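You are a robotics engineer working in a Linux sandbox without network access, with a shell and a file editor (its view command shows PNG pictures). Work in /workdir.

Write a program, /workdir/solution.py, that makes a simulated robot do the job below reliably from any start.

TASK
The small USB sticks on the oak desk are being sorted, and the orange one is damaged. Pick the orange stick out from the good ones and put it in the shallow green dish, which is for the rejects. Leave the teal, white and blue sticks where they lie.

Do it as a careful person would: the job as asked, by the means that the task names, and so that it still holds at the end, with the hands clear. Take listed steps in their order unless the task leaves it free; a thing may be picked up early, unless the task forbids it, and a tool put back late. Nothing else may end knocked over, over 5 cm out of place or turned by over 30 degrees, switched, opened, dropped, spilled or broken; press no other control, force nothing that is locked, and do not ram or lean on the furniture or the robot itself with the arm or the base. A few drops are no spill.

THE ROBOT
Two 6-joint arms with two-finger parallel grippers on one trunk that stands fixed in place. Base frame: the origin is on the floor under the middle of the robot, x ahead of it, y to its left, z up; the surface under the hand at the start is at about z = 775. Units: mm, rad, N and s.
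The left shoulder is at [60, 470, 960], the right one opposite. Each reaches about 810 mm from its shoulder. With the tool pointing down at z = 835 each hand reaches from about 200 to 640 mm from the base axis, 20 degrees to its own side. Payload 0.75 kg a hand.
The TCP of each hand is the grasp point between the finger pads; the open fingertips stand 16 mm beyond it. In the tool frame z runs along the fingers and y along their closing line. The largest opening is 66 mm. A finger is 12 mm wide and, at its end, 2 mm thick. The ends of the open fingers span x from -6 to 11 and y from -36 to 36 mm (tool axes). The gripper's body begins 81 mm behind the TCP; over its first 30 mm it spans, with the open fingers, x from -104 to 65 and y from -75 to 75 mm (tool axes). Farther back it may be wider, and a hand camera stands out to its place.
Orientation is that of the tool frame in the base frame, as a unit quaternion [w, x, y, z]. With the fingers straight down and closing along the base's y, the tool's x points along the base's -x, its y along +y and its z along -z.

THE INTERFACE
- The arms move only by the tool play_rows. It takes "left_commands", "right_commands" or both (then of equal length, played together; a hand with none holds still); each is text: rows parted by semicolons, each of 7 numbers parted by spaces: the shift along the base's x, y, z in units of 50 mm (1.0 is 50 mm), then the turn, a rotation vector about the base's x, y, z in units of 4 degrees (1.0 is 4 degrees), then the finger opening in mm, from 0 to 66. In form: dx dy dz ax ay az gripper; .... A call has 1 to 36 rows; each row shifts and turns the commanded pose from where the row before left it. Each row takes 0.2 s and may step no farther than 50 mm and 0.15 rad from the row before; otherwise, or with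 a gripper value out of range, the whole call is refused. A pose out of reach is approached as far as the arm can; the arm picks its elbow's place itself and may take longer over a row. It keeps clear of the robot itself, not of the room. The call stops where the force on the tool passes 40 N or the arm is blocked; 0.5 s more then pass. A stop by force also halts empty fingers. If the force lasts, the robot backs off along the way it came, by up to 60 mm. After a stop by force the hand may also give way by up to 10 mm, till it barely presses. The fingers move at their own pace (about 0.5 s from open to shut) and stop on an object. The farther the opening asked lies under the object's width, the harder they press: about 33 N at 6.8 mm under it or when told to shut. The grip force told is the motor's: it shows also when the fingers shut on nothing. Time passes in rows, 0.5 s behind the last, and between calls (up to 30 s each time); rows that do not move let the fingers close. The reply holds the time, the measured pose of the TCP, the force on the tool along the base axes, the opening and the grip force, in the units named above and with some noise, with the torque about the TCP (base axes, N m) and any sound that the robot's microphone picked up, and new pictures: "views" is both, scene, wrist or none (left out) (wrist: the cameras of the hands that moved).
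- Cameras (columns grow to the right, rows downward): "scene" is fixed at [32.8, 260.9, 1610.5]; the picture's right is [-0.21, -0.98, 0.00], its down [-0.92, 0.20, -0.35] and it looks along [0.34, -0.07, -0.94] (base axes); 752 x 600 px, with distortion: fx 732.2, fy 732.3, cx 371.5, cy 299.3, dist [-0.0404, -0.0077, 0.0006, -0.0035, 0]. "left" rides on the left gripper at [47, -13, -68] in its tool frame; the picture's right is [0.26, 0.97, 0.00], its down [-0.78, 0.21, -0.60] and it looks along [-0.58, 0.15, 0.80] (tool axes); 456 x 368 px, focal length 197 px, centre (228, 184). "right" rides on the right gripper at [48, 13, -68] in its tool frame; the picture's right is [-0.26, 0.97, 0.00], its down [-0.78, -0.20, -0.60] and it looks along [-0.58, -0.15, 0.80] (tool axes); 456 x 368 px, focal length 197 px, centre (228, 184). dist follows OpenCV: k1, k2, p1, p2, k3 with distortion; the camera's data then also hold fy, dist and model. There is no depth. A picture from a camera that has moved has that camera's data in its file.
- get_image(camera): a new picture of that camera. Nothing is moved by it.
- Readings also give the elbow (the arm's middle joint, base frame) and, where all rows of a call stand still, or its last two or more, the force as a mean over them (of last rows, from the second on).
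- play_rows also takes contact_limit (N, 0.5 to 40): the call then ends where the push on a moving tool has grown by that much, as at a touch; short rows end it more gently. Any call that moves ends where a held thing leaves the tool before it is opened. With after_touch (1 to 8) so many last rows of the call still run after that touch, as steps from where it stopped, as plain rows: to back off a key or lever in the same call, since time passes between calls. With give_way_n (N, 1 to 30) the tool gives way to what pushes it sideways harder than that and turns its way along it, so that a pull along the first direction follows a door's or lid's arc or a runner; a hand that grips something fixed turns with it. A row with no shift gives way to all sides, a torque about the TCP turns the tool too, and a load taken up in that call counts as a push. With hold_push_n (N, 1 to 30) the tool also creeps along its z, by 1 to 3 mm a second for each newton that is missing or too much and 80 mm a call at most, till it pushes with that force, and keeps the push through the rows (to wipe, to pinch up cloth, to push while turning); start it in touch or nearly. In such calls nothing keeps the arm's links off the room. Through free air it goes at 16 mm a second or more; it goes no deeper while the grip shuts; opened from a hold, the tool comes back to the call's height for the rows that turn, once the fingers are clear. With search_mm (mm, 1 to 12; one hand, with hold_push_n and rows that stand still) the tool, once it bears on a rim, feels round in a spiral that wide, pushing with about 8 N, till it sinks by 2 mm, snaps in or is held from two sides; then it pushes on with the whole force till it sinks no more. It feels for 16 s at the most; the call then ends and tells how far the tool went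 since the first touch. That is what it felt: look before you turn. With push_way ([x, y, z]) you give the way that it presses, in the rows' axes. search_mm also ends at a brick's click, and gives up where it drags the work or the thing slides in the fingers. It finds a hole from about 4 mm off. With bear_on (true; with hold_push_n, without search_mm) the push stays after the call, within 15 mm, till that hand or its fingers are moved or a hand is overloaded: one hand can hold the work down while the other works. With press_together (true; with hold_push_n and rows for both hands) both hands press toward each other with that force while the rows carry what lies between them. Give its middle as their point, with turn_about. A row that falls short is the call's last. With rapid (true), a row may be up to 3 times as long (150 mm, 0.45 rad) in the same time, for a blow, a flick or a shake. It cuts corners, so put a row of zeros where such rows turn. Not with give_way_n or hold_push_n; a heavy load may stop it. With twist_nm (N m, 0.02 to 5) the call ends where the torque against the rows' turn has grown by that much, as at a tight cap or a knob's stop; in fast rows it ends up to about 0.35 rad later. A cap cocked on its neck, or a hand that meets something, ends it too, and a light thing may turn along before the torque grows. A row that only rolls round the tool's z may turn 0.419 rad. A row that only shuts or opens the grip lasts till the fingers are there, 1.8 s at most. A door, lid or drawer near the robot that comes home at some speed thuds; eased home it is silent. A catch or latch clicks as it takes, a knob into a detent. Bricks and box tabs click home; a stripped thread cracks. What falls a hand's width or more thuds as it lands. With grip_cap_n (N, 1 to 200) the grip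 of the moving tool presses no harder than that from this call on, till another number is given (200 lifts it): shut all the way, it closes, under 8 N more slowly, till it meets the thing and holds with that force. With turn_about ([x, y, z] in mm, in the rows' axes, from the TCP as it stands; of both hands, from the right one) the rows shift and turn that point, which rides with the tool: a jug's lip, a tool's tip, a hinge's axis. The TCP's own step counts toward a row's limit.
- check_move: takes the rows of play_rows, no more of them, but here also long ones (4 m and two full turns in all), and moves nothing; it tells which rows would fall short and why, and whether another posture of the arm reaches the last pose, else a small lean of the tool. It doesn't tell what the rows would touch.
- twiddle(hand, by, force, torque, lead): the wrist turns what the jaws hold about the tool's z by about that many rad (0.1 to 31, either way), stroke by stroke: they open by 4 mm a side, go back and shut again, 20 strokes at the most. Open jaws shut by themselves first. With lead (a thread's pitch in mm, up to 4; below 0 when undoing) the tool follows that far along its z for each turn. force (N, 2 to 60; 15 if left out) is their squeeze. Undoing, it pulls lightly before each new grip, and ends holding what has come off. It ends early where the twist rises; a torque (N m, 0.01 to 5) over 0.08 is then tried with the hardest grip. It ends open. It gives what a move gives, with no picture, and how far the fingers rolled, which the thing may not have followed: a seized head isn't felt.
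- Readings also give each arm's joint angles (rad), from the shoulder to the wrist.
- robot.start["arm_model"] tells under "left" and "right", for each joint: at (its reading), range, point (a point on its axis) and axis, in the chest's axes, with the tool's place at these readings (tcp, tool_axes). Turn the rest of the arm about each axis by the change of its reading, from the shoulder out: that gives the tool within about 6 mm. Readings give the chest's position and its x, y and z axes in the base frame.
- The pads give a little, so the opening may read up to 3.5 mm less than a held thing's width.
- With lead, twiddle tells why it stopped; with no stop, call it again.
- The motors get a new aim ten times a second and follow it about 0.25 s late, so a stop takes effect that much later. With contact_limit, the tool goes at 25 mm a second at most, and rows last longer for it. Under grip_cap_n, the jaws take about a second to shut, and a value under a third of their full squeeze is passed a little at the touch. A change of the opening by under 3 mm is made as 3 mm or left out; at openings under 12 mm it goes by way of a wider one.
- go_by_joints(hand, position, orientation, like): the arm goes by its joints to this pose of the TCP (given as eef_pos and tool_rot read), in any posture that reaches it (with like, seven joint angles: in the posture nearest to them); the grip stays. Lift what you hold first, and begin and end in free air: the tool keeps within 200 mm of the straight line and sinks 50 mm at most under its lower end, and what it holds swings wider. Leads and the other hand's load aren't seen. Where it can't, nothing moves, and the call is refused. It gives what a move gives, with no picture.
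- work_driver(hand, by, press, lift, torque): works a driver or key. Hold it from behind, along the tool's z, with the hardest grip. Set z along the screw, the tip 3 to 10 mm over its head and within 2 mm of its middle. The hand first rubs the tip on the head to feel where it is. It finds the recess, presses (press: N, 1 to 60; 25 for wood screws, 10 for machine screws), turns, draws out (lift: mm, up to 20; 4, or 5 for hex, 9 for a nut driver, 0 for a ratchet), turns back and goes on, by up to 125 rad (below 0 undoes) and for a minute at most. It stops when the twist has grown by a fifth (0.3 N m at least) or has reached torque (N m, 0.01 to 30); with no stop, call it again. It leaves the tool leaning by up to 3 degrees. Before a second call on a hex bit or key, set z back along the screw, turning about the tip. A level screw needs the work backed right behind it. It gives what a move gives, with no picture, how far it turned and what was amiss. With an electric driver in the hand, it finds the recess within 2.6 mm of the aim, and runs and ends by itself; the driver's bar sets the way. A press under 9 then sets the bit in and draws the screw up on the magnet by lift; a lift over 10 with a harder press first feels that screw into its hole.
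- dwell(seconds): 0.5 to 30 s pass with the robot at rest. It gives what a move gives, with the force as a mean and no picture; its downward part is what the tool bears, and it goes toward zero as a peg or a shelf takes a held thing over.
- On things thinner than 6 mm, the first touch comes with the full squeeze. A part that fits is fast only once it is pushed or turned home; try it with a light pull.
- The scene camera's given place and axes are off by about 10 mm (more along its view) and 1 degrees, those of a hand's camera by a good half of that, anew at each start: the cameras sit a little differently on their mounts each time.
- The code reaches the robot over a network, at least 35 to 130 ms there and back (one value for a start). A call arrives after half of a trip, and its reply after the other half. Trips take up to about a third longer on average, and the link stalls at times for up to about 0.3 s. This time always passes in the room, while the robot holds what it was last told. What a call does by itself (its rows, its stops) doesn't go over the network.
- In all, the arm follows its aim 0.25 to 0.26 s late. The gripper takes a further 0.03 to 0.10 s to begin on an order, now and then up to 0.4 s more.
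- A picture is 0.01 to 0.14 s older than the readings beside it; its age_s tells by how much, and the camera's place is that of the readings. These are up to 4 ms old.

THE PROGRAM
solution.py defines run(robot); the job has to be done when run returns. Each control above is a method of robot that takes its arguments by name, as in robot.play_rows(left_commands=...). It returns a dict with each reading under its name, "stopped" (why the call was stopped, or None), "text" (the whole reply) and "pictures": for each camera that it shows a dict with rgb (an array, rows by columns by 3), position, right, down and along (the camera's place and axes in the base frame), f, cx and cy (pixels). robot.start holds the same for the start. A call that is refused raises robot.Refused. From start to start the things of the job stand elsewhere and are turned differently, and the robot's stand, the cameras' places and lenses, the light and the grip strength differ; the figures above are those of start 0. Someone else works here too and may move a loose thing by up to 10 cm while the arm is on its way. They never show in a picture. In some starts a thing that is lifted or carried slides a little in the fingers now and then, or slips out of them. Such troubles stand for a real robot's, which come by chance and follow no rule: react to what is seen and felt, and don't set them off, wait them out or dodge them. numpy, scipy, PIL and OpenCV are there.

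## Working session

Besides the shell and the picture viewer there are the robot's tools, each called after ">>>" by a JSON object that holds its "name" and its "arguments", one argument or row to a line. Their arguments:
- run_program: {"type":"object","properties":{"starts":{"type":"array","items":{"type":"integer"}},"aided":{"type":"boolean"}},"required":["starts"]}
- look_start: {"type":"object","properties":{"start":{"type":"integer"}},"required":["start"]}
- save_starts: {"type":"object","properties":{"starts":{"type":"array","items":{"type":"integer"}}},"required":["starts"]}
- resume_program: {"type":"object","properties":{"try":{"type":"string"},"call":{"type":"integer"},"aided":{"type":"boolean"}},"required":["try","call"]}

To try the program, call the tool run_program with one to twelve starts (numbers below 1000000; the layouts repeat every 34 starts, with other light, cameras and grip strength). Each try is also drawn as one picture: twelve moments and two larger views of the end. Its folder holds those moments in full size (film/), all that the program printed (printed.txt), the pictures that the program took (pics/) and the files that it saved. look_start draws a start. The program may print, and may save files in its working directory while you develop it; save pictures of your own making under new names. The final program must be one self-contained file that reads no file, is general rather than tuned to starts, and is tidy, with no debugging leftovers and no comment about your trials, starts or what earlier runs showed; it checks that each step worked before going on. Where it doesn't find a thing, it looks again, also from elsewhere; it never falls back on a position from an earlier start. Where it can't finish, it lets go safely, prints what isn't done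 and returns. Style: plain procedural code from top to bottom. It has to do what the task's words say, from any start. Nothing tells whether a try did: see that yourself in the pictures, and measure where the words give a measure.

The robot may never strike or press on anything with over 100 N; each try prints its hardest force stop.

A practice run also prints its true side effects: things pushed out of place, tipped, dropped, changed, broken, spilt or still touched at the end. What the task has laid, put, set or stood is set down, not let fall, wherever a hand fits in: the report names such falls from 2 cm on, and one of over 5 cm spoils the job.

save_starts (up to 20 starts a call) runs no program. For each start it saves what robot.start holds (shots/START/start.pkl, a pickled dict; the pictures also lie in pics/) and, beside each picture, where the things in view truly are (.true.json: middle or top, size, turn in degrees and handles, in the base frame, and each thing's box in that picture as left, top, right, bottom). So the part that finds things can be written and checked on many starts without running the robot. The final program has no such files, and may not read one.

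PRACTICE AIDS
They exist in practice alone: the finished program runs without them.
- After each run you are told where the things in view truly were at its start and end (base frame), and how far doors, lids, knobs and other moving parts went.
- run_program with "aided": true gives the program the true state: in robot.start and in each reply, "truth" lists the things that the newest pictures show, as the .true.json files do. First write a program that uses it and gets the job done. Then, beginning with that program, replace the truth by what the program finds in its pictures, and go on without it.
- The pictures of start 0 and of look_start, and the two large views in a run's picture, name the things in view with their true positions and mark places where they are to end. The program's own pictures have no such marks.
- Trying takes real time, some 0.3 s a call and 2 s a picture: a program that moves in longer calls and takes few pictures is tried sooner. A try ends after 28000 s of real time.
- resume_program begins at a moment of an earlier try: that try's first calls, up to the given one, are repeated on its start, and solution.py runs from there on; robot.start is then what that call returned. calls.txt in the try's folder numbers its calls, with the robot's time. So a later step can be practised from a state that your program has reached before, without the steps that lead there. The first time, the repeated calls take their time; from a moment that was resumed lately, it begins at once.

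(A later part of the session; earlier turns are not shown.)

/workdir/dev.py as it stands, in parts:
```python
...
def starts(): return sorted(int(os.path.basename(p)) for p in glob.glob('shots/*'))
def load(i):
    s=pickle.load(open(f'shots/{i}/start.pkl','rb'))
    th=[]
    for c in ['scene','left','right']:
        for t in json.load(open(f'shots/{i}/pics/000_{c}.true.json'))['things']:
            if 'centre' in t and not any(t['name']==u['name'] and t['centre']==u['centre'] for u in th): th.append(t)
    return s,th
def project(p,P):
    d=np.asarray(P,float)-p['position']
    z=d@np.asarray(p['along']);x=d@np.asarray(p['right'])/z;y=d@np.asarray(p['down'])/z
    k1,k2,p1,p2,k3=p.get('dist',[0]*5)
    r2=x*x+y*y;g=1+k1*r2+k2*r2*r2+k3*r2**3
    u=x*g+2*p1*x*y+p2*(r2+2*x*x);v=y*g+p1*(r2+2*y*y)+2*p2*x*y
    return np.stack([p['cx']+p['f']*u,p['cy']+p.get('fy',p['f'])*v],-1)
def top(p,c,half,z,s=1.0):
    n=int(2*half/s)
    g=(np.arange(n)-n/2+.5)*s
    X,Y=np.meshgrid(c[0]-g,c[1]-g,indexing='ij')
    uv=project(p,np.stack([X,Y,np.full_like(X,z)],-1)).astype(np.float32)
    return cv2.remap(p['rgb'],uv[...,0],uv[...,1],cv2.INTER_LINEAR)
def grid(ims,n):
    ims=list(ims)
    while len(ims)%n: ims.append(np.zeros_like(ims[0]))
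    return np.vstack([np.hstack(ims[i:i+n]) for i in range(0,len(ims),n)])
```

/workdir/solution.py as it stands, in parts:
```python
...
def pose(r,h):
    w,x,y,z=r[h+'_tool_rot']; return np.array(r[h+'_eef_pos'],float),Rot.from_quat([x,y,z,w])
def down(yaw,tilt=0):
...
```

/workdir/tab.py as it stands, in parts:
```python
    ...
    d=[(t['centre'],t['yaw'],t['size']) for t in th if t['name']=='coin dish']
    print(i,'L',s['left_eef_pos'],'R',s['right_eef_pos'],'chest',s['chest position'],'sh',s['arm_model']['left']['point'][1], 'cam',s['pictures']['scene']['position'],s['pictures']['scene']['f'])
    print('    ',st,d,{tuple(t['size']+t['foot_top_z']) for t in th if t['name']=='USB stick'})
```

View /workdir/pics/w.png

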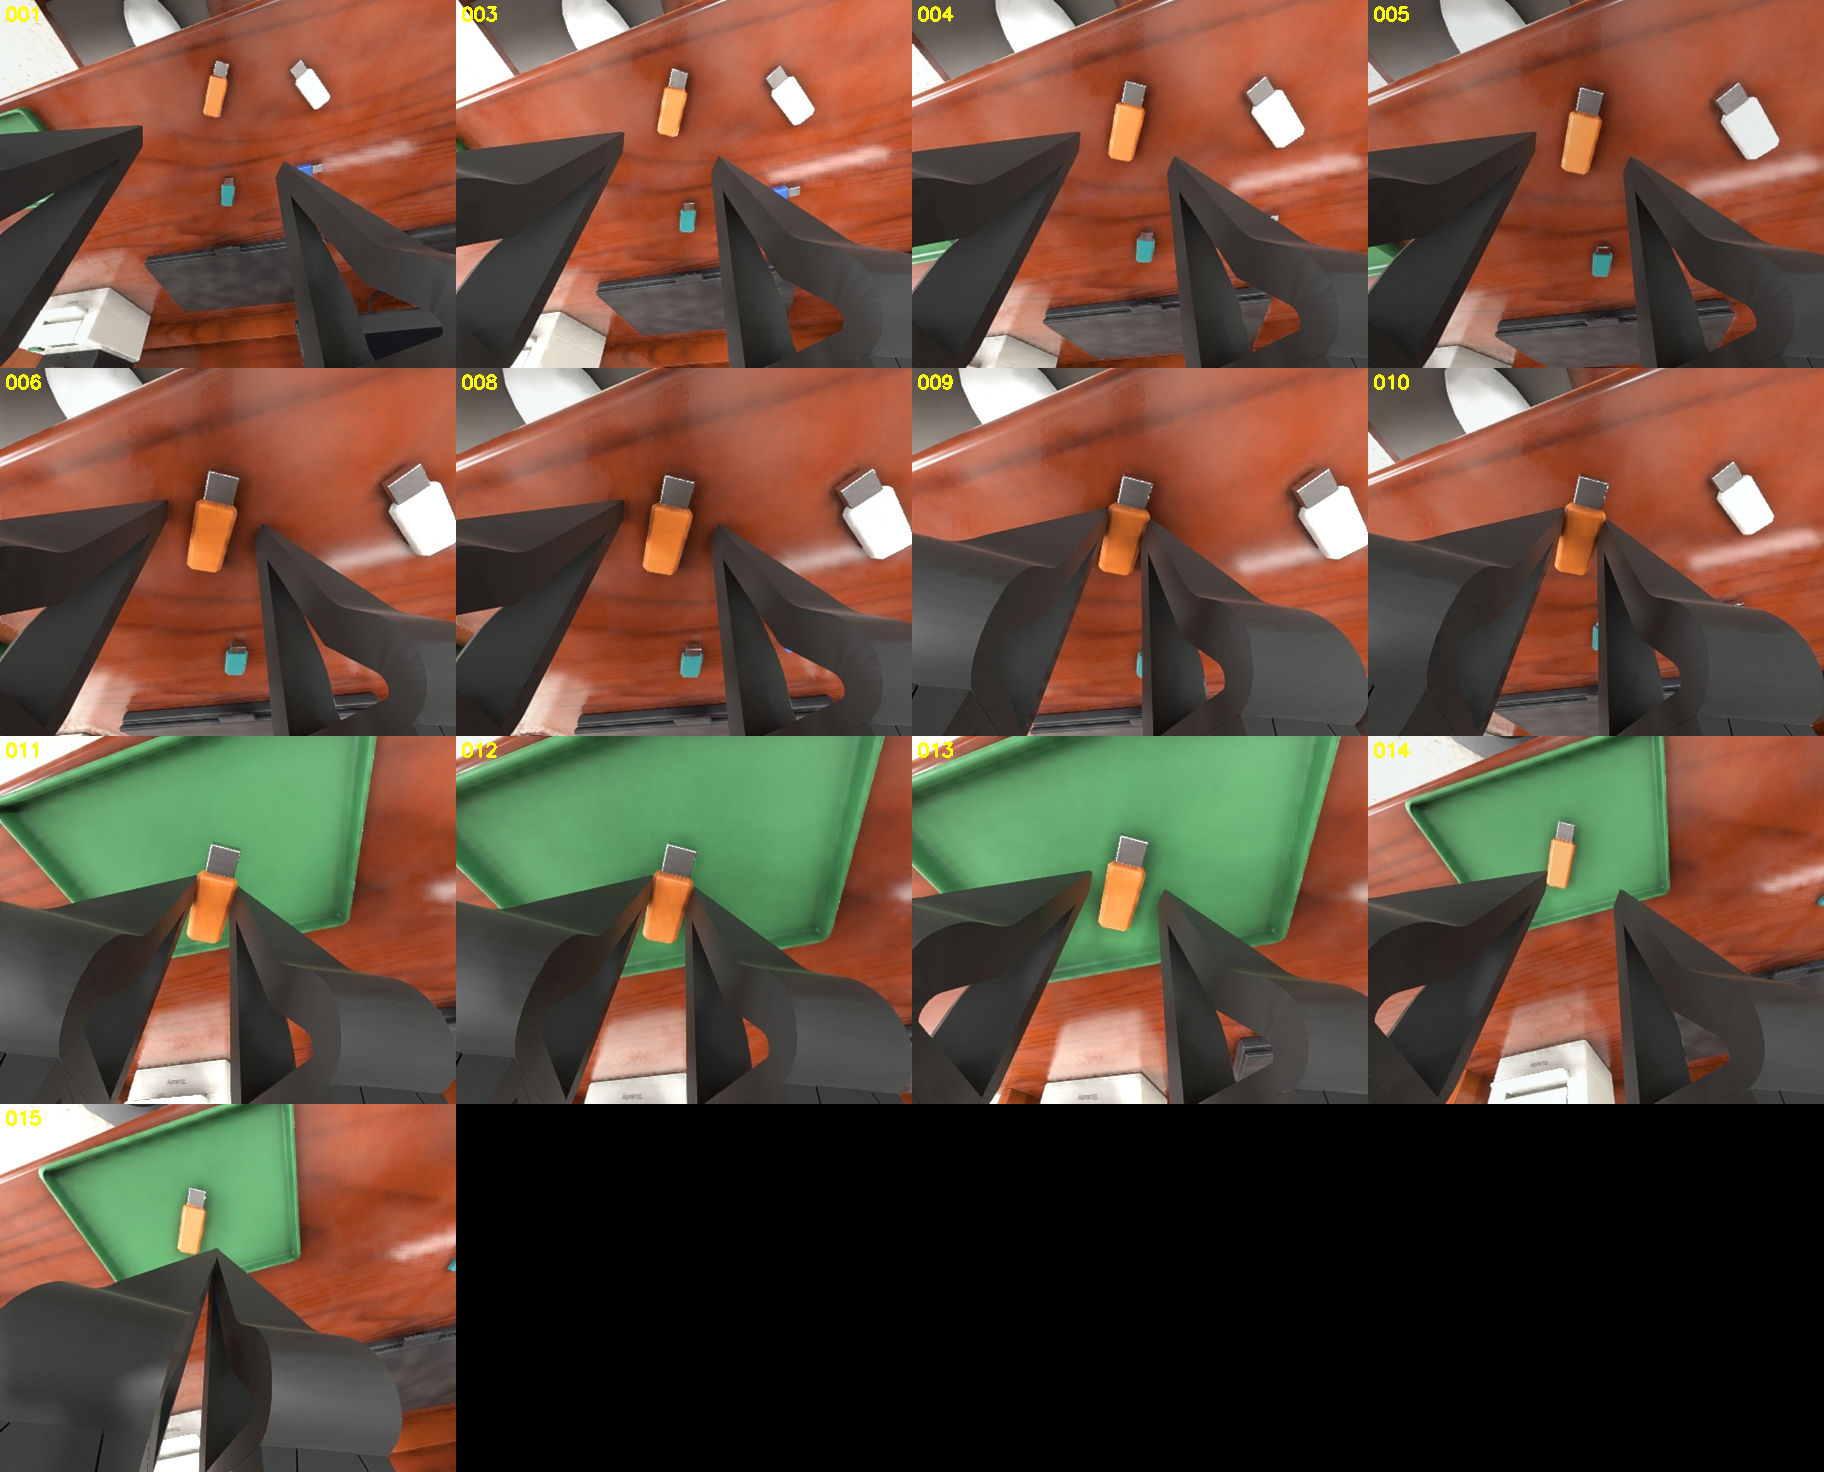

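```bash
cd /workdir; cat > stats.py <<'E'
from dev import *
np.set_printoptions(precision=1,suppress=True,linewidth=200)
def hsv(c):
    c=np.float32(c).reshape(-1,1,3)/255
    h=cv2.cvtColor(c,cv2.COLOR_RGB2HSV).reshape(-1,3); h[:,0]=(h[:,0]+60)%360-60
    return h
for i in starts():
    s,th=load(i); out=f'{i:3d}'
    t=[t for t in th if t['name']=='USB stick'][0]
    for cam in ['scene','left']:
        im=top(s['pictures'][cam],t['centre'],55,781,1.0).astype(np.float32)
        R,G,B=im[...,0],im[...,1],im[...,2]
        f=(G-B)*(R>G-15)+0.5*G*(R-B>35)*(R>G-15)
        f=cv2.blur(f,(11,11)); y,x=np.unravel_index(f.argmax(),f.shape)
        c=np.median(im[max(0,y-4):y+5,max(0,x-4):x+5].reshape(-1,3),0)
        m=(R-G>30)&(R-B>30)
        if m.sum()<100: continue
        d=np.median(im[m],0)
        hc,hd=hsv(c)[0],hsv(d)[0]
        out+=f' | {cam} stick {c.astype(int)} h{hc[0]:.0f} s{hc[1]:.2f} desk {d.astype(int)} h{hd[0]:.0f} s{hd[1]:.2f}'
    print(out)
E
python3 stats.py
python3 -c "
from dev import *
for cam in ['left','right']:
  ims=[]
  for i in starts()[:20]:
    s,th=load(i)
    im=s['pictures'][cam]['rgb'][:,:,::-1].copy()
    cv2.putText(im,str(i),(5,20),0,.6,(0,255,255),2)
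    ims.append(cv2.resize(im,None,fx=.85,fy=.85))
  cv2.imwrite(f'pics/h_{cam}.png',grid(ims,5))
"
```

```text
  0 | scene stick [255 161  78] h28 s0.69 desk [155  71  46] h14 s0.70 | left stick [255 203 134] h34 s0.47 desk [186 105  82] h13 s0.56
  1 | scene stick [254 195 123] h33 s0.52 desk [192  87  52] h15 s0.73 | left stick [255 234 177] h44 s0.31 desk [219 108  69] h16 s0.68
  2 | scene stick [255 172 111] h25 s0.56 desk [150  86  69] h13 s0.54 | left stick [255 206 141] h34 s0.45 desk [174  85  59] h14 s0.66
  3 | scene stick [255 145  65] h25 s0.75 desk [135  60  37] h14 s0.73 | left stick [255 235 161] h47 s0.37 desk [190  93  62] h15 s0.67
  4 | scene stick [248 199 138] h33 s0.44 desk [162  72  38] h16 s0.77 | left stick [252 235 183] h45 s0.27 desk [187  91  57] h16 s0.70
  5 | scene stick [255 176 107] h28 s0.58 desk [151  80  60] h13 s0.60 | left stick [255 210 140] h37 s0.45 desk [171  84  55] h15 s0.68
  6 | scene stick [250 224 172] h40 s0.31 desk [196  93  60] h15 s0.69 | left stick [234 220 174] h46 s0.26 desk [208 102  68] h15 s0.67
  7 | scene stick [254 254 203] h60 s0.20 desk [254 148 106] h17 s0.58 | left stick [193 108  81] h14 s0.58 desk [185 101  74] h15 s0.60
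  8 | scene stick [255 218 154] h38 s0.40 desk [196  89  54] h15 s0.72 | left stick [233 155 125] h17 s0.46 desk [222 126  92] h16 s0.59
  9 | scene stick [254 148  74] h25 s0.71 desk [129  59  39] h13 s0.70 | left stick [235 172 112] h29 s0.52 desk [142  68  49] h12 s0.65
 10 | scene stick [254 218 159] h37 s0.37 desk [198  99  65] h15 s0.67 | left stick [255 253 200] h58 s0.22 desk [227 125  90] h15 s0.60
 11 | scene stick [254 179 100] h31 s0.61 desk [158  72  45] h14 s0.72 | left stick [250 201 144] h32 s0.42 desk [174  81  56] h13 s0.68
 12 | scene stick [254 189 125] h30 s0.51 desk [175 108  90] h13 s0.49 | left stick [255 231 177] h42 s0.31 desk [186 108  85] h14 s0.54
 13 | scene stick [254 233 167] h46 s0.34 desk [201  98  67] h14 s0.67 | left stick [253 139 103] h14 s0.59 desk [247 125  87] h14 s0.65
 14 | scene stick [255 212 151] h35 s0.41 desk [184  85  54] h14 s0.71 | left stick [254 247 200] h52 s0.21 desk [229 120  87] h14 s0.62
 15 | scene stick [255 187 118] h30 s0.54 desk [172  90  65] h14 s0.62 | left stick [255 251 196] h56 s0.23 desk [219 107  69] h15 s0.68
 16 | scene stick [243 145  77] h25 s0.68 desk [125  57  38] h13 s0.70 | left stick [255 153 128] h12 s0.50 desk [210 115  90] h12 s0.57
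 17 | scene stick [255 191 124] h31 s0.51 desk [164  88  68] h12 s0.59 | left stick [255 247 186] h53 s0.27 desk [221 119  91] h13 s0.59
 18 | scene stick [255 165  90] h27 s0.65 desk [159  78  54] h14 s0.66 | left stick [255 199 127] h34 s0.50 desk [200 105  80] h12 s0.60
 19 | scene stick [254 194 128] h31 s0.50 desk [173  81  53] h14 s0.69 | left stick [255 248 206] h51 s0.19 desk [199 114  86] h15 s0.57
 20 | scene stick [238 164 100] h28 s0.58 desk [144  68  43] h15 s0.70 | left stick [236 229 189] h51 s0.20 desk [194 110  81] h15 s0.58
 21 | scene stick [242 186 120] h32 s0.50 desk [162  77  52] h14 s0.68 | left stick [206 111  82] h14 s0.60 desk [198 104  75] h14 s0.62
 22 | scene stick [255 245 161] h54 s0.37 desk [231 101  62] h14 s0.73 | left stick [253 241 197] h47 s0.22 desk [224 120  86] h15 s0.62
 23 | scene stick [243 162  92] h28 s0.62 desk [154  69  42] h14 s0.73 | left stick [255 230 173] h42 s0.32 desk [210 111  79] h15 s0.62
 24 | scene stick [255 172  99] h28 s0.61 desk [155  81  62] h12 s0.60 | left stick [237 169 111] h28 s0.53 desk [146  64  43] h12 s0.71
 25 | scene stick [254 200 127] h34 s0.50 desk [198  78  46] h13 s0.77 | left stick [255 234 174] h44 s0.32 desk [191  89  56] h15 s0.71
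 26 | scene stick [239 126  53] h24 s0.78 desk [122  53  33] h13 s0.73 | left stick [235 153  85] h27 s0.64 desk [138  63  39] h15 s0.72
 27 | scene stick [235 154  90] h26 s0.62 desk [145  69  47] h13 s0.68 | left stick [247 205 150] h34 s0.39 desk [185  92  65] h14 s0.65
 28 | scene stick [255 191 127] h30 s0.50 desk [160  71  43] h14 s0.73 | left stick [231 212 169] h42 s0.27 desk [179  97  73] h14 s0.59
 29 | scene stick [255 196 125] h33 s0.51 desk [181  82  52] h14 s0.71 | left stick [253 234 182] h44 s0.28 desk [210 113  79] h16 s0.62
 30 | scene stick [255 163  94] h26 s0.63 desk [144  70  50] h13 s0.65 | left stick [255 204 134] h35 s0.47 desk [185  90  64] h13 s0.65
 31 | scene stick [239 210 158] h39 s0.34 desk [166  81  54] h14 s0.67 | left stick [232 146 118] h15 s0.49 desk [213 125  96] h15 s0.55
 32 | scene stick [233 175 115] h31 s0.51 desk [129  77  63] h13 s0.51 | left stick [254 213 146] h37 s0.43 desk [172  88  62] h14 s0.64
 33 | scene stick [220 140  77] h26 s0.65 desk [134  67  49] h13 s0.63 | left stick [255 249 188] h55 s0.26 desk [228 121  88] h14 s0.61
 34 | scene stick [253 157  80] h27 s0.68 desk [141  67  44] h14 s0.69 | left stick [250 184 121] h29 s0.52 desk [175 100  78] h14 s0.55
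 35 | scene stick [244 141  69] h25 s0.72 desk [141  73  55] h13 s0.61 | left stick [255 202 126] h35 s0.51 desk [198  98  68] h14 s0.66
 36 | scene stick [227 189 140] h34 s0.38 desk [166 100  81] h13 s0.51 | left stick [255 254 201] h59 s0.21 desk [234 115  76] h15 s0.68
 37 | scene stick [253 132  55] h23 s0.78 desk [132  54  31] h14 s0.77 | left stick [255 225 154] h42 s0.40 desk [212 109  74] h15 s0.65
 38 | scene stick [255 167  95] h27 s0.63 desk [147  83  64] h14 s0.56 | left stick [255 196 125] h33 s0.51 desk [166  87  62] h14 s0.63
 39 | scene stick [255 219 154] h39 s0.40 desk [222 135 110] h13 s0.50 | left stick [251 229 178] h42 s0.29 desk [197 113  87] h14 s0.56
```

View /workdir/pics/h_left.png

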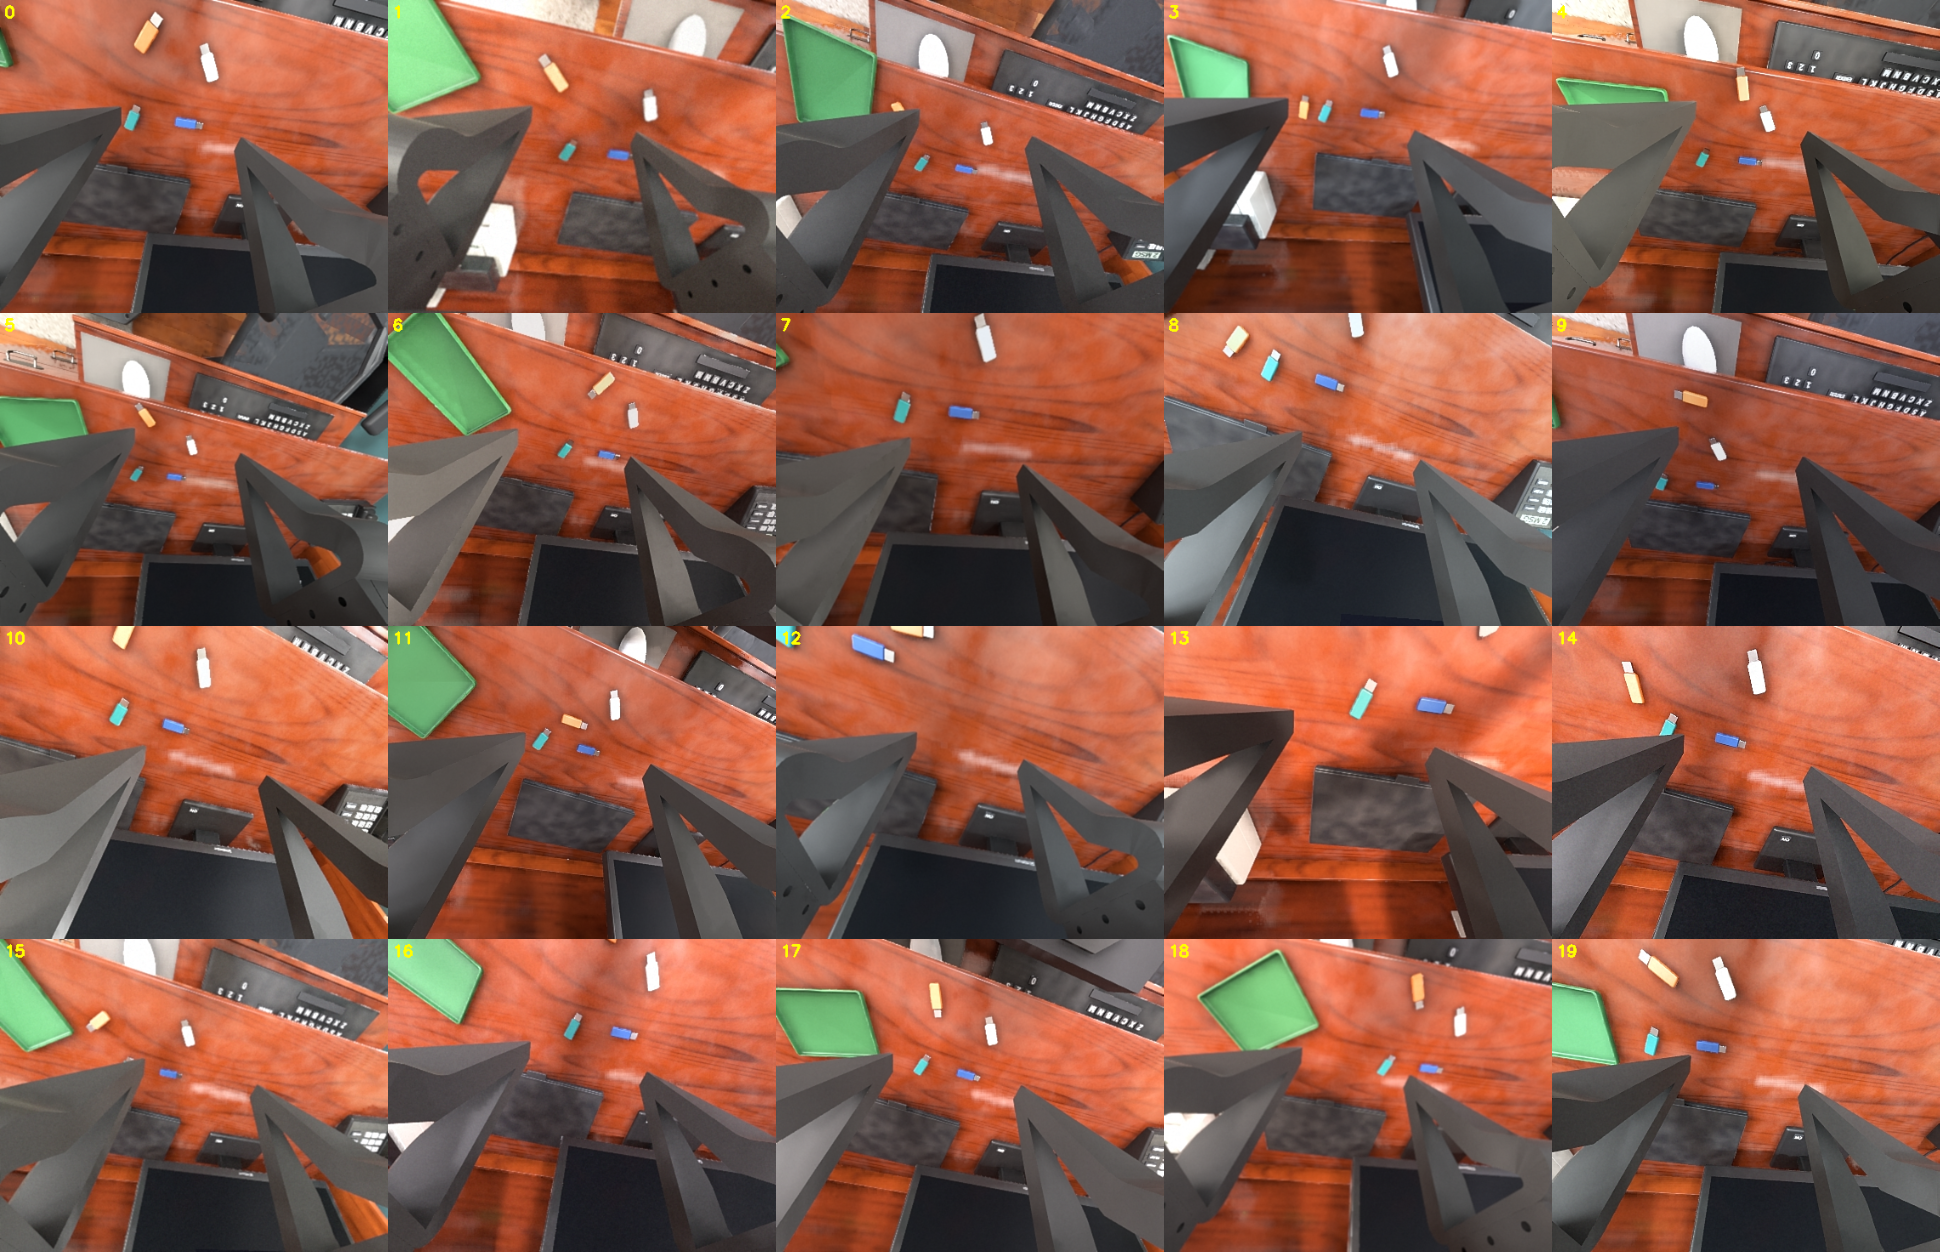

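```bash
cd /workdir; cat > tips.py <<'E'
from dev import *
from scipy.spatial.transform import Rotation as Rot
np.set_printoptions(precision=2,suppress=True,linewidth=200)
ims=[]
for i in starts()[:24]:
    s,th=load(i)
    h='left'
    w,x,y,z=s[h+'_tool_rot'];R=Rot.from_quat([x,y,z,w]);p=np.array(s[h+'_eef_pos'])
    pic=s['pictures'][h]
    print(i,R.inv().apply(pic['position']-p),R.inv().apply(pic['along']),R.inv().apply(pic['right']),pic['f'],pic['rgb'].shape,[k for k in pic if k in('dist','fy')])
    im=cv2.resize(pic['rgb'][:,:,::-1],None,fx=2,fy=2,interpolation=cv2.INTER_CUBIC)
    for sy in(-1,1):
        P=np.array([[-6,33*sy,16],[6,33*sy,16],[6,35*sy,16],[-6,35*sy,16]],float)
        uv=project(pic,p+R.apply(P))*2+.5
        cv2.polylines(im,[np.int32(uv*16)],True,(0,255,0),1,cv2.LINE_AA,4)
    im=im[190:410,220:700].copy();cv2.putText(im,str(i),(5,20),0,.6,(0,255,255),2)
    ims.append(im)
cv2.imwrite('pics/t.png',grid(ims,4))
E
python3 tips.py
```

```text
0 [ 47.54 -13.5  -67.92] [-0.58  0.15  0.8 ] [ 0.26  0.97 -0.  ] 196.6 (368, 456, 3) []
1 [ 47.75 -13.42 -67.46] [-0.58  0.15  0.8 ] [0.26 0.97 0.  ] 196.6 (368, 456, 3) []
2 [ 47.95 -13.25 -67.73] [-0.58  0.15  0.8 ] [0.26 0.97 0.  ] 196.6 (368, 456, 3) []
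3 [ 47.81 -13.06 -67.62] [-0.58  0.15  0.8 ] [ 0.26  0.97 -0.  ] 196.6 (368, 456, 3) []
4 [ 47.31 -13.46 -67.74] [-0.58  0.15  0.8 ] [ 0.26  0.97 -0.  ] 196.6 (368, 456, 3) []
5 [ 47.42 -13.39 -67.8 ] [-0.58  0.15  0.8 ] [ 0.26  0.97 -0.  ] 196.6 (368, 456, 3) []
6 [ 47.64 -13.33 -67.67] [-0.58  0.15  0.8 ] [ 0.26  0.97 -0.  ] 196.6 (368, 456, 3) []
7 [ 47.67 -12.97 -67.86] [-0.58  0.15  0.8 ] [0.25 0.97 0.  ] 196.6 (368, 456, 3) []
8 [ 47.49 -13.42 -67.79] [-0.58  0.15  0.8 ] [0.26 0.97 0.  ] 196.6 (368, 456, 3) []
9 [ 47.52 -13.42 -67.68] [-0.58  0.15  0.8 ] [0.26 0.97 0.  ] 196.6 (368, 456, 3) []
10 [ 47.76 -13.12 -67.58] [-0.58  0.15  0.8 ] [0.26 0.97 0.  ] 196.6 (368, 456, 3) []
11 [ 47.42 -13.41 -67.86] [-0.58  0.15  0.8 ] [ 0.26  0.97 -0.  ] 196.6 (368, 456, 3) []
12 [ 47.62 -13.36 -67.75] [-0.58  0.16  0.8 ] [ 0.26  0.97 -0.  ] 196.6 (368, 456, 3) []
13 [ 48.21 -13.56 -67.43] [-0.58  0.15  0.8 ] [ 0.26  0.97 -0.  ] 196.6 (368, 456, 3) []
14 [ 47.72 -13.69 -67.72] [-0.58  0.15  0.8 ] [ 0.26  0.97 -0.  ] 196.6 (368, 456, 3) []
15 [ 47.42 -12.89 -67.7 ] [-0.58  0.15  0.8 ] [0.26 0.97 0.  ] 196.6 (368, 456, 3) []
16 [ 47.48 -13.06 -67.44] [-0.58  0.15  0.8 ] [ 0.26  0.97 -0.  ] 196.6 (368, 456, 3) []
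17 [ 47.62 -13.16 -67.85] [-0.58  0.15  0.8 ] [0.26 0.97 0.  ] 196.6 (368, 456, 3) []
18 [ 47.74 -13.29 -67.9 ] [-0.58  0.15  0.8 ] [0.26 0.97 0.  ] 196.6 (368, 456, 3) []
19 [ 47.65 -13.32 -67.78] [-0.58  0.15  0.8 ] [0.26 0.97 0.  ] 196.6 (368, 456, 3) []
20 [ 48.18 -13.56 -67.25] [-0.58  0.15  0.8 ] [ 0.26  0.97 -0.  ] 196.6 (368, 456, 3) []
21 [ 47.48 -13.3  -67.73] [-0.58  0.15  0.8 ] [0.26 0.97 0.  ] 196.6 (368, 456, 3) []
22 [ 47.42 -13.46 -67.76] [-0.58  0.15  0.8 ] [ 0.26  0.97 -0.  ] 196.6 (368, 456, 3) []
23 [ 47.64 -13.36 -67.75] [-0.58  0.15  0.8 ] [0.26 0.97 0.  ] 196.6 (368, 456, 3) []
```

View /workdir/pics/t.png

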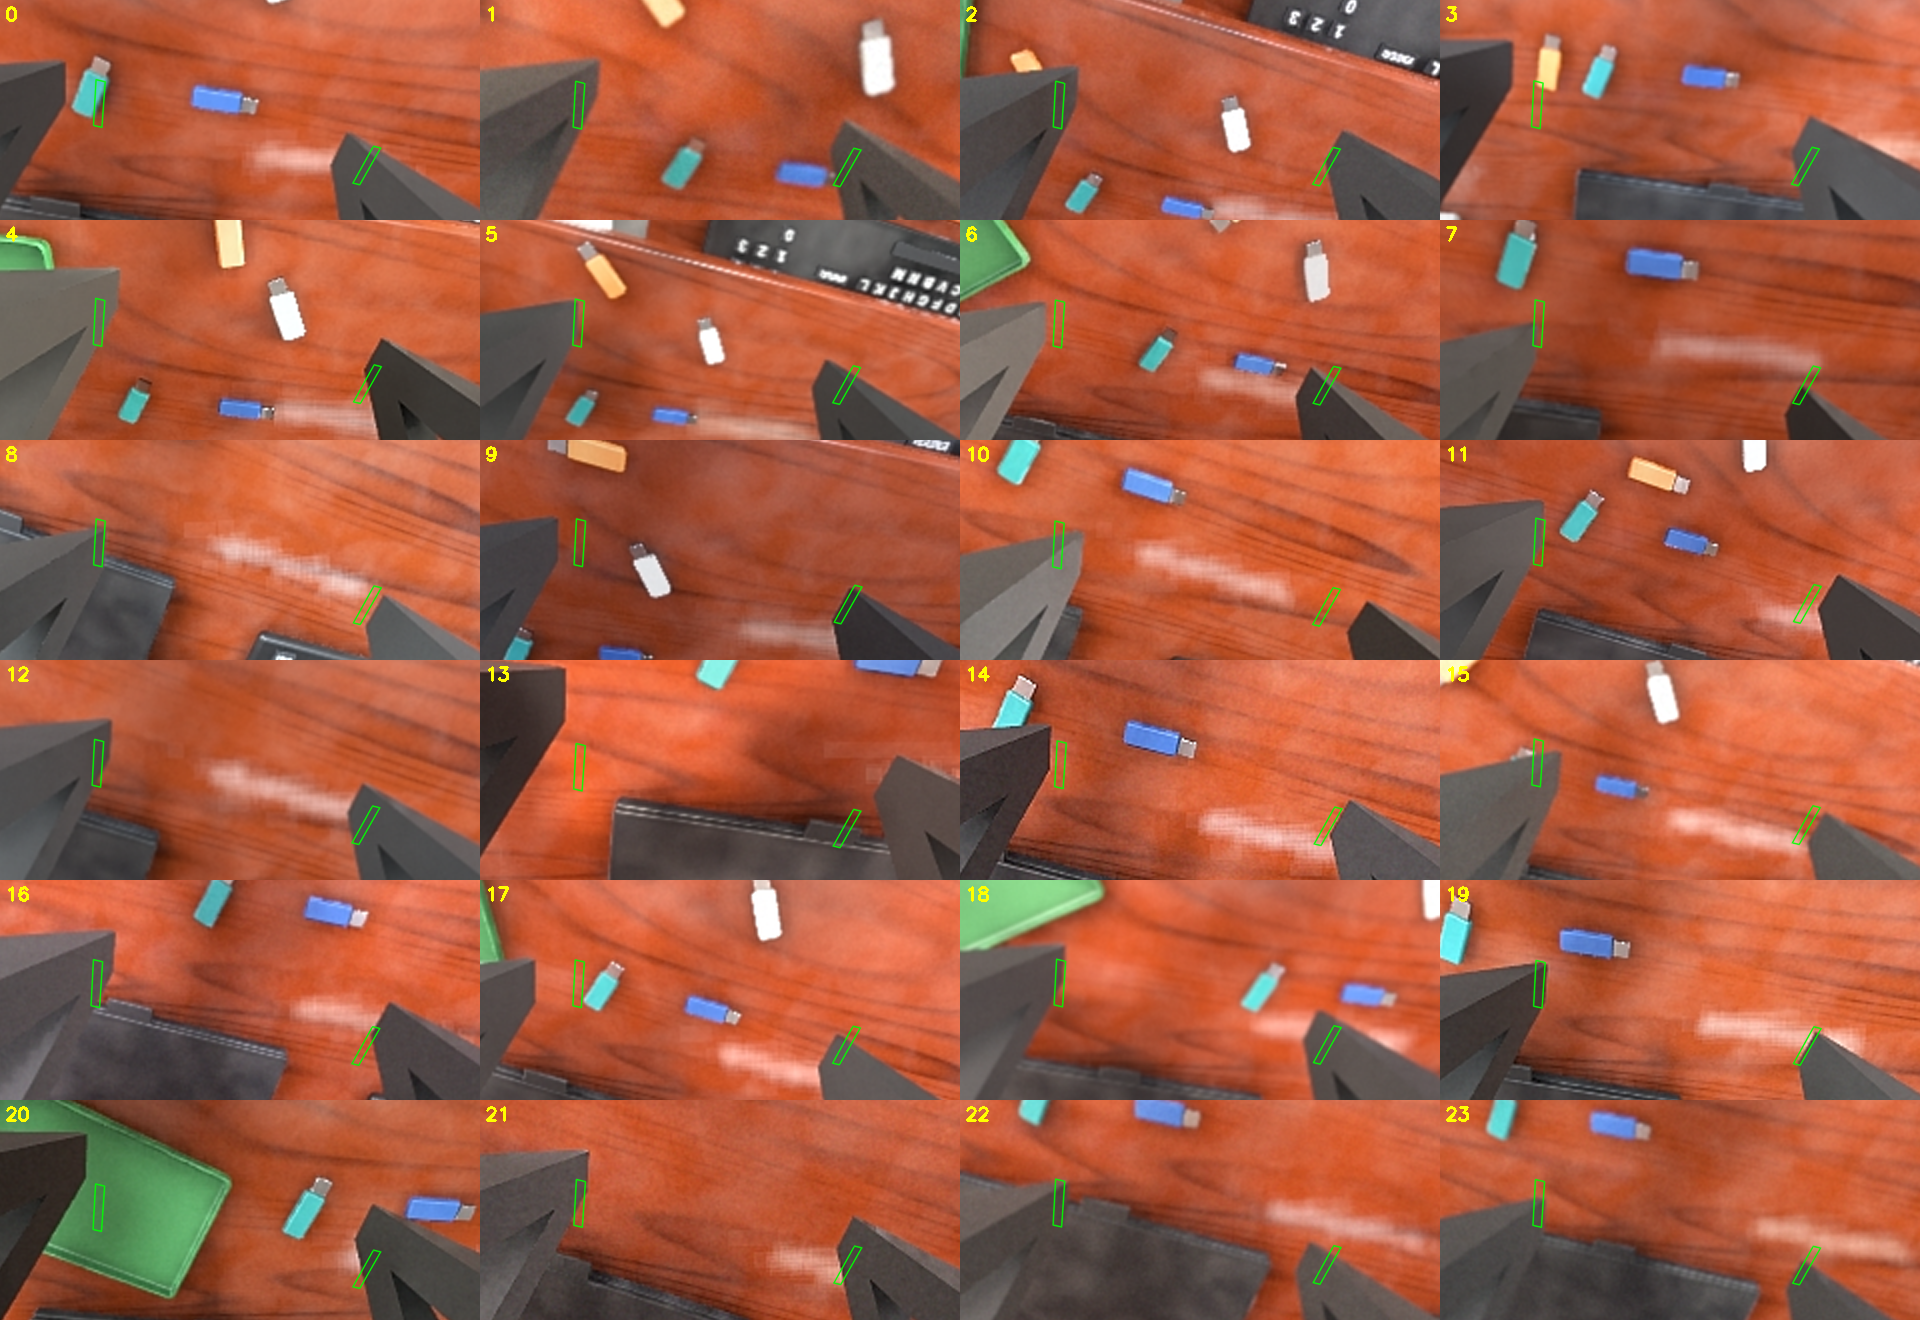

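```bash
cd /workdir; cat > solution.py <<'E'
import numpy as np, pickle
from scipy.spatial.transform import Rotation as Rot
LOG=[]
def pose(r,h):
    w,x,y,z=r[h+'_tool_rot']; return np.array(r[h+'_eef_pos'],float),Rot.from_quat([x,y,z,w])
def down(yaw,tilt=0):
    return Rot.from_euler('z',yaw)*Rot.from_euler('y',-tilt)*Rot.from_euler('y',np.pi)
def run(robot):
    last=[robot.start]
    LOG.append(('start',robot.start))
    def play(h,d,rv,gap,step=30,tag='',still=0,**kw):
        d=np.array(d,float);rv=np.array(rv,float)
        n=int(max(1,np.ceil(np.linalg.norm(d)/step),np.ceil(np.linalg.norm(rv)/0.12)))
        row=' '.join('%.4f'%v for v in [*(d/n/50),*(np.degrees(rv)/n/4),gap])
        p0,R0=pose(last[0],h)
        r=robot.play_rows(**{h+'_commands':';'.join([row]*n+['0 0 0 0 0 0 %.1f'%gap]*still)},**kw)
        last[0]=r
        p,R=pose(r,h)
        print(tag,'t',r['t'],'asked',np.round(d,1),'got',np.round(p-p0,1),'at',p,'F',r[h+'_contact_force'],'gap',r[h+'_finger_gap'],r[h+'_grip_force'],r['stopped'])
        LOG.append((tag,r))
        return r
    def go(h,P,Q,gap,**kw):
        p,R=pose(last[0],h)
        return play(h,np.array(P,float)-p,(Q*R.inv()).as_rotvec(),gap,**kw)
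    things=robot.start['truth']
    s=[t for t in things if t['name']=='USB stick'][0]
    d=[t for t in things if t['name']=='coin dish' and 'centre' in t][0]
    c=np.array(s['centre'][:2]); e=np.array(d['centre'][:2])
    sh={'left':np.array([60,470]),'right':np.array([60,-470])}
    h=min(sh,key=lambda k:max(np.linalg.norm(c-sh[k]),np.linalg.norm(e-sh[k])))
    o='left' if h=='right' else 'right'
    rr=max(np.linalg.norm(c-sh[h]),np.linalg.norm(e-sh[h]))
    tilt=np.arcsin(np.clip((rr-580)/200,0,.5))
    rad=np.arctan2(*(c-sh[h])[::-1])
    yaw=rad+(np.radians(s['yaw']+90)-rad+np.pi/2)%np.pi-np.pi/2
    print(h,'tilt',np.degrees(tilt),'yaw',np.degrees(yaw),'r',rr)
    go(o,[290,sh[o][1]*1.03,1000],down(0),66,tag='park',step=45)
    Q=down(yaw,tilt); zq=Q.apply([0,0,1])
    at=lambda xy,hh:np.array([*xy,775+hh])-16*zq
    go(h,at(c,110),Q,66,tag='hi',views='both')
    go(h,at(c,60),Q,44,tag='mid',views='wrist')
    go(h,at(c,28),Q,44,tag='low',views='wrist')
    go(h,at(c,14),Q,44,tag='low2',views='wrist')
    for k in range(9): play(h,[0,0,-3],[0,0,0],44,tag='step')
    play(h,[0,0,0],[0,0,0],44,tag='pressed',views='wrist')
    for k in range(4): play(h,[0,0,4],[0,0,0],44,tag='back')
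    go(h,at(c,25),Q,44,tag='up')
    go(h,at(c,20),Q,44,tag='up')
    play(h,[0,0,0],[0,0,0],44,tag='push',still=12,hold_push_n=2,push_way=[0,0,-1],views='wrist')
    play(h,[0,0,0],[0,0,0],44,tag='after',still=2)
    play(h,[0,0,0],[0,0,0],8,tag='close',still=2,views='wrist')
    play(h,[0,0,45],[0,0,0],8,tag='lift',step=10,views='both')
    yaw=np.arctan2(*(e-sh[h])[::-1]); Q=down(yaw,tilt); zq=Q.apply([0,0,1])
    go(h,at(e,35),Q,8,tag='carry',step=20,views='both')
    go(h,at(e,20),Q,8,tag='lower',step=10,views='wrist')
    play(h,[0,0,0],[0,0,0],8,tag='push',still=12,hold_push_n=2,push_way=[0,0,-1],views='wrist')
    play(h,[0,0,0],[0,0,0],34,tag='open',still=2,views='wrist')
    go(h,at(e,80),Q,34,tag='up',views='both')
    go(h,[290,sh[h][1]*1.03,1000],down(0),66,tag='park',step=45,views='scene')
    pickle.dump(LOG,open('log.pkl','wb'))
E
```

```text
(no output)
```

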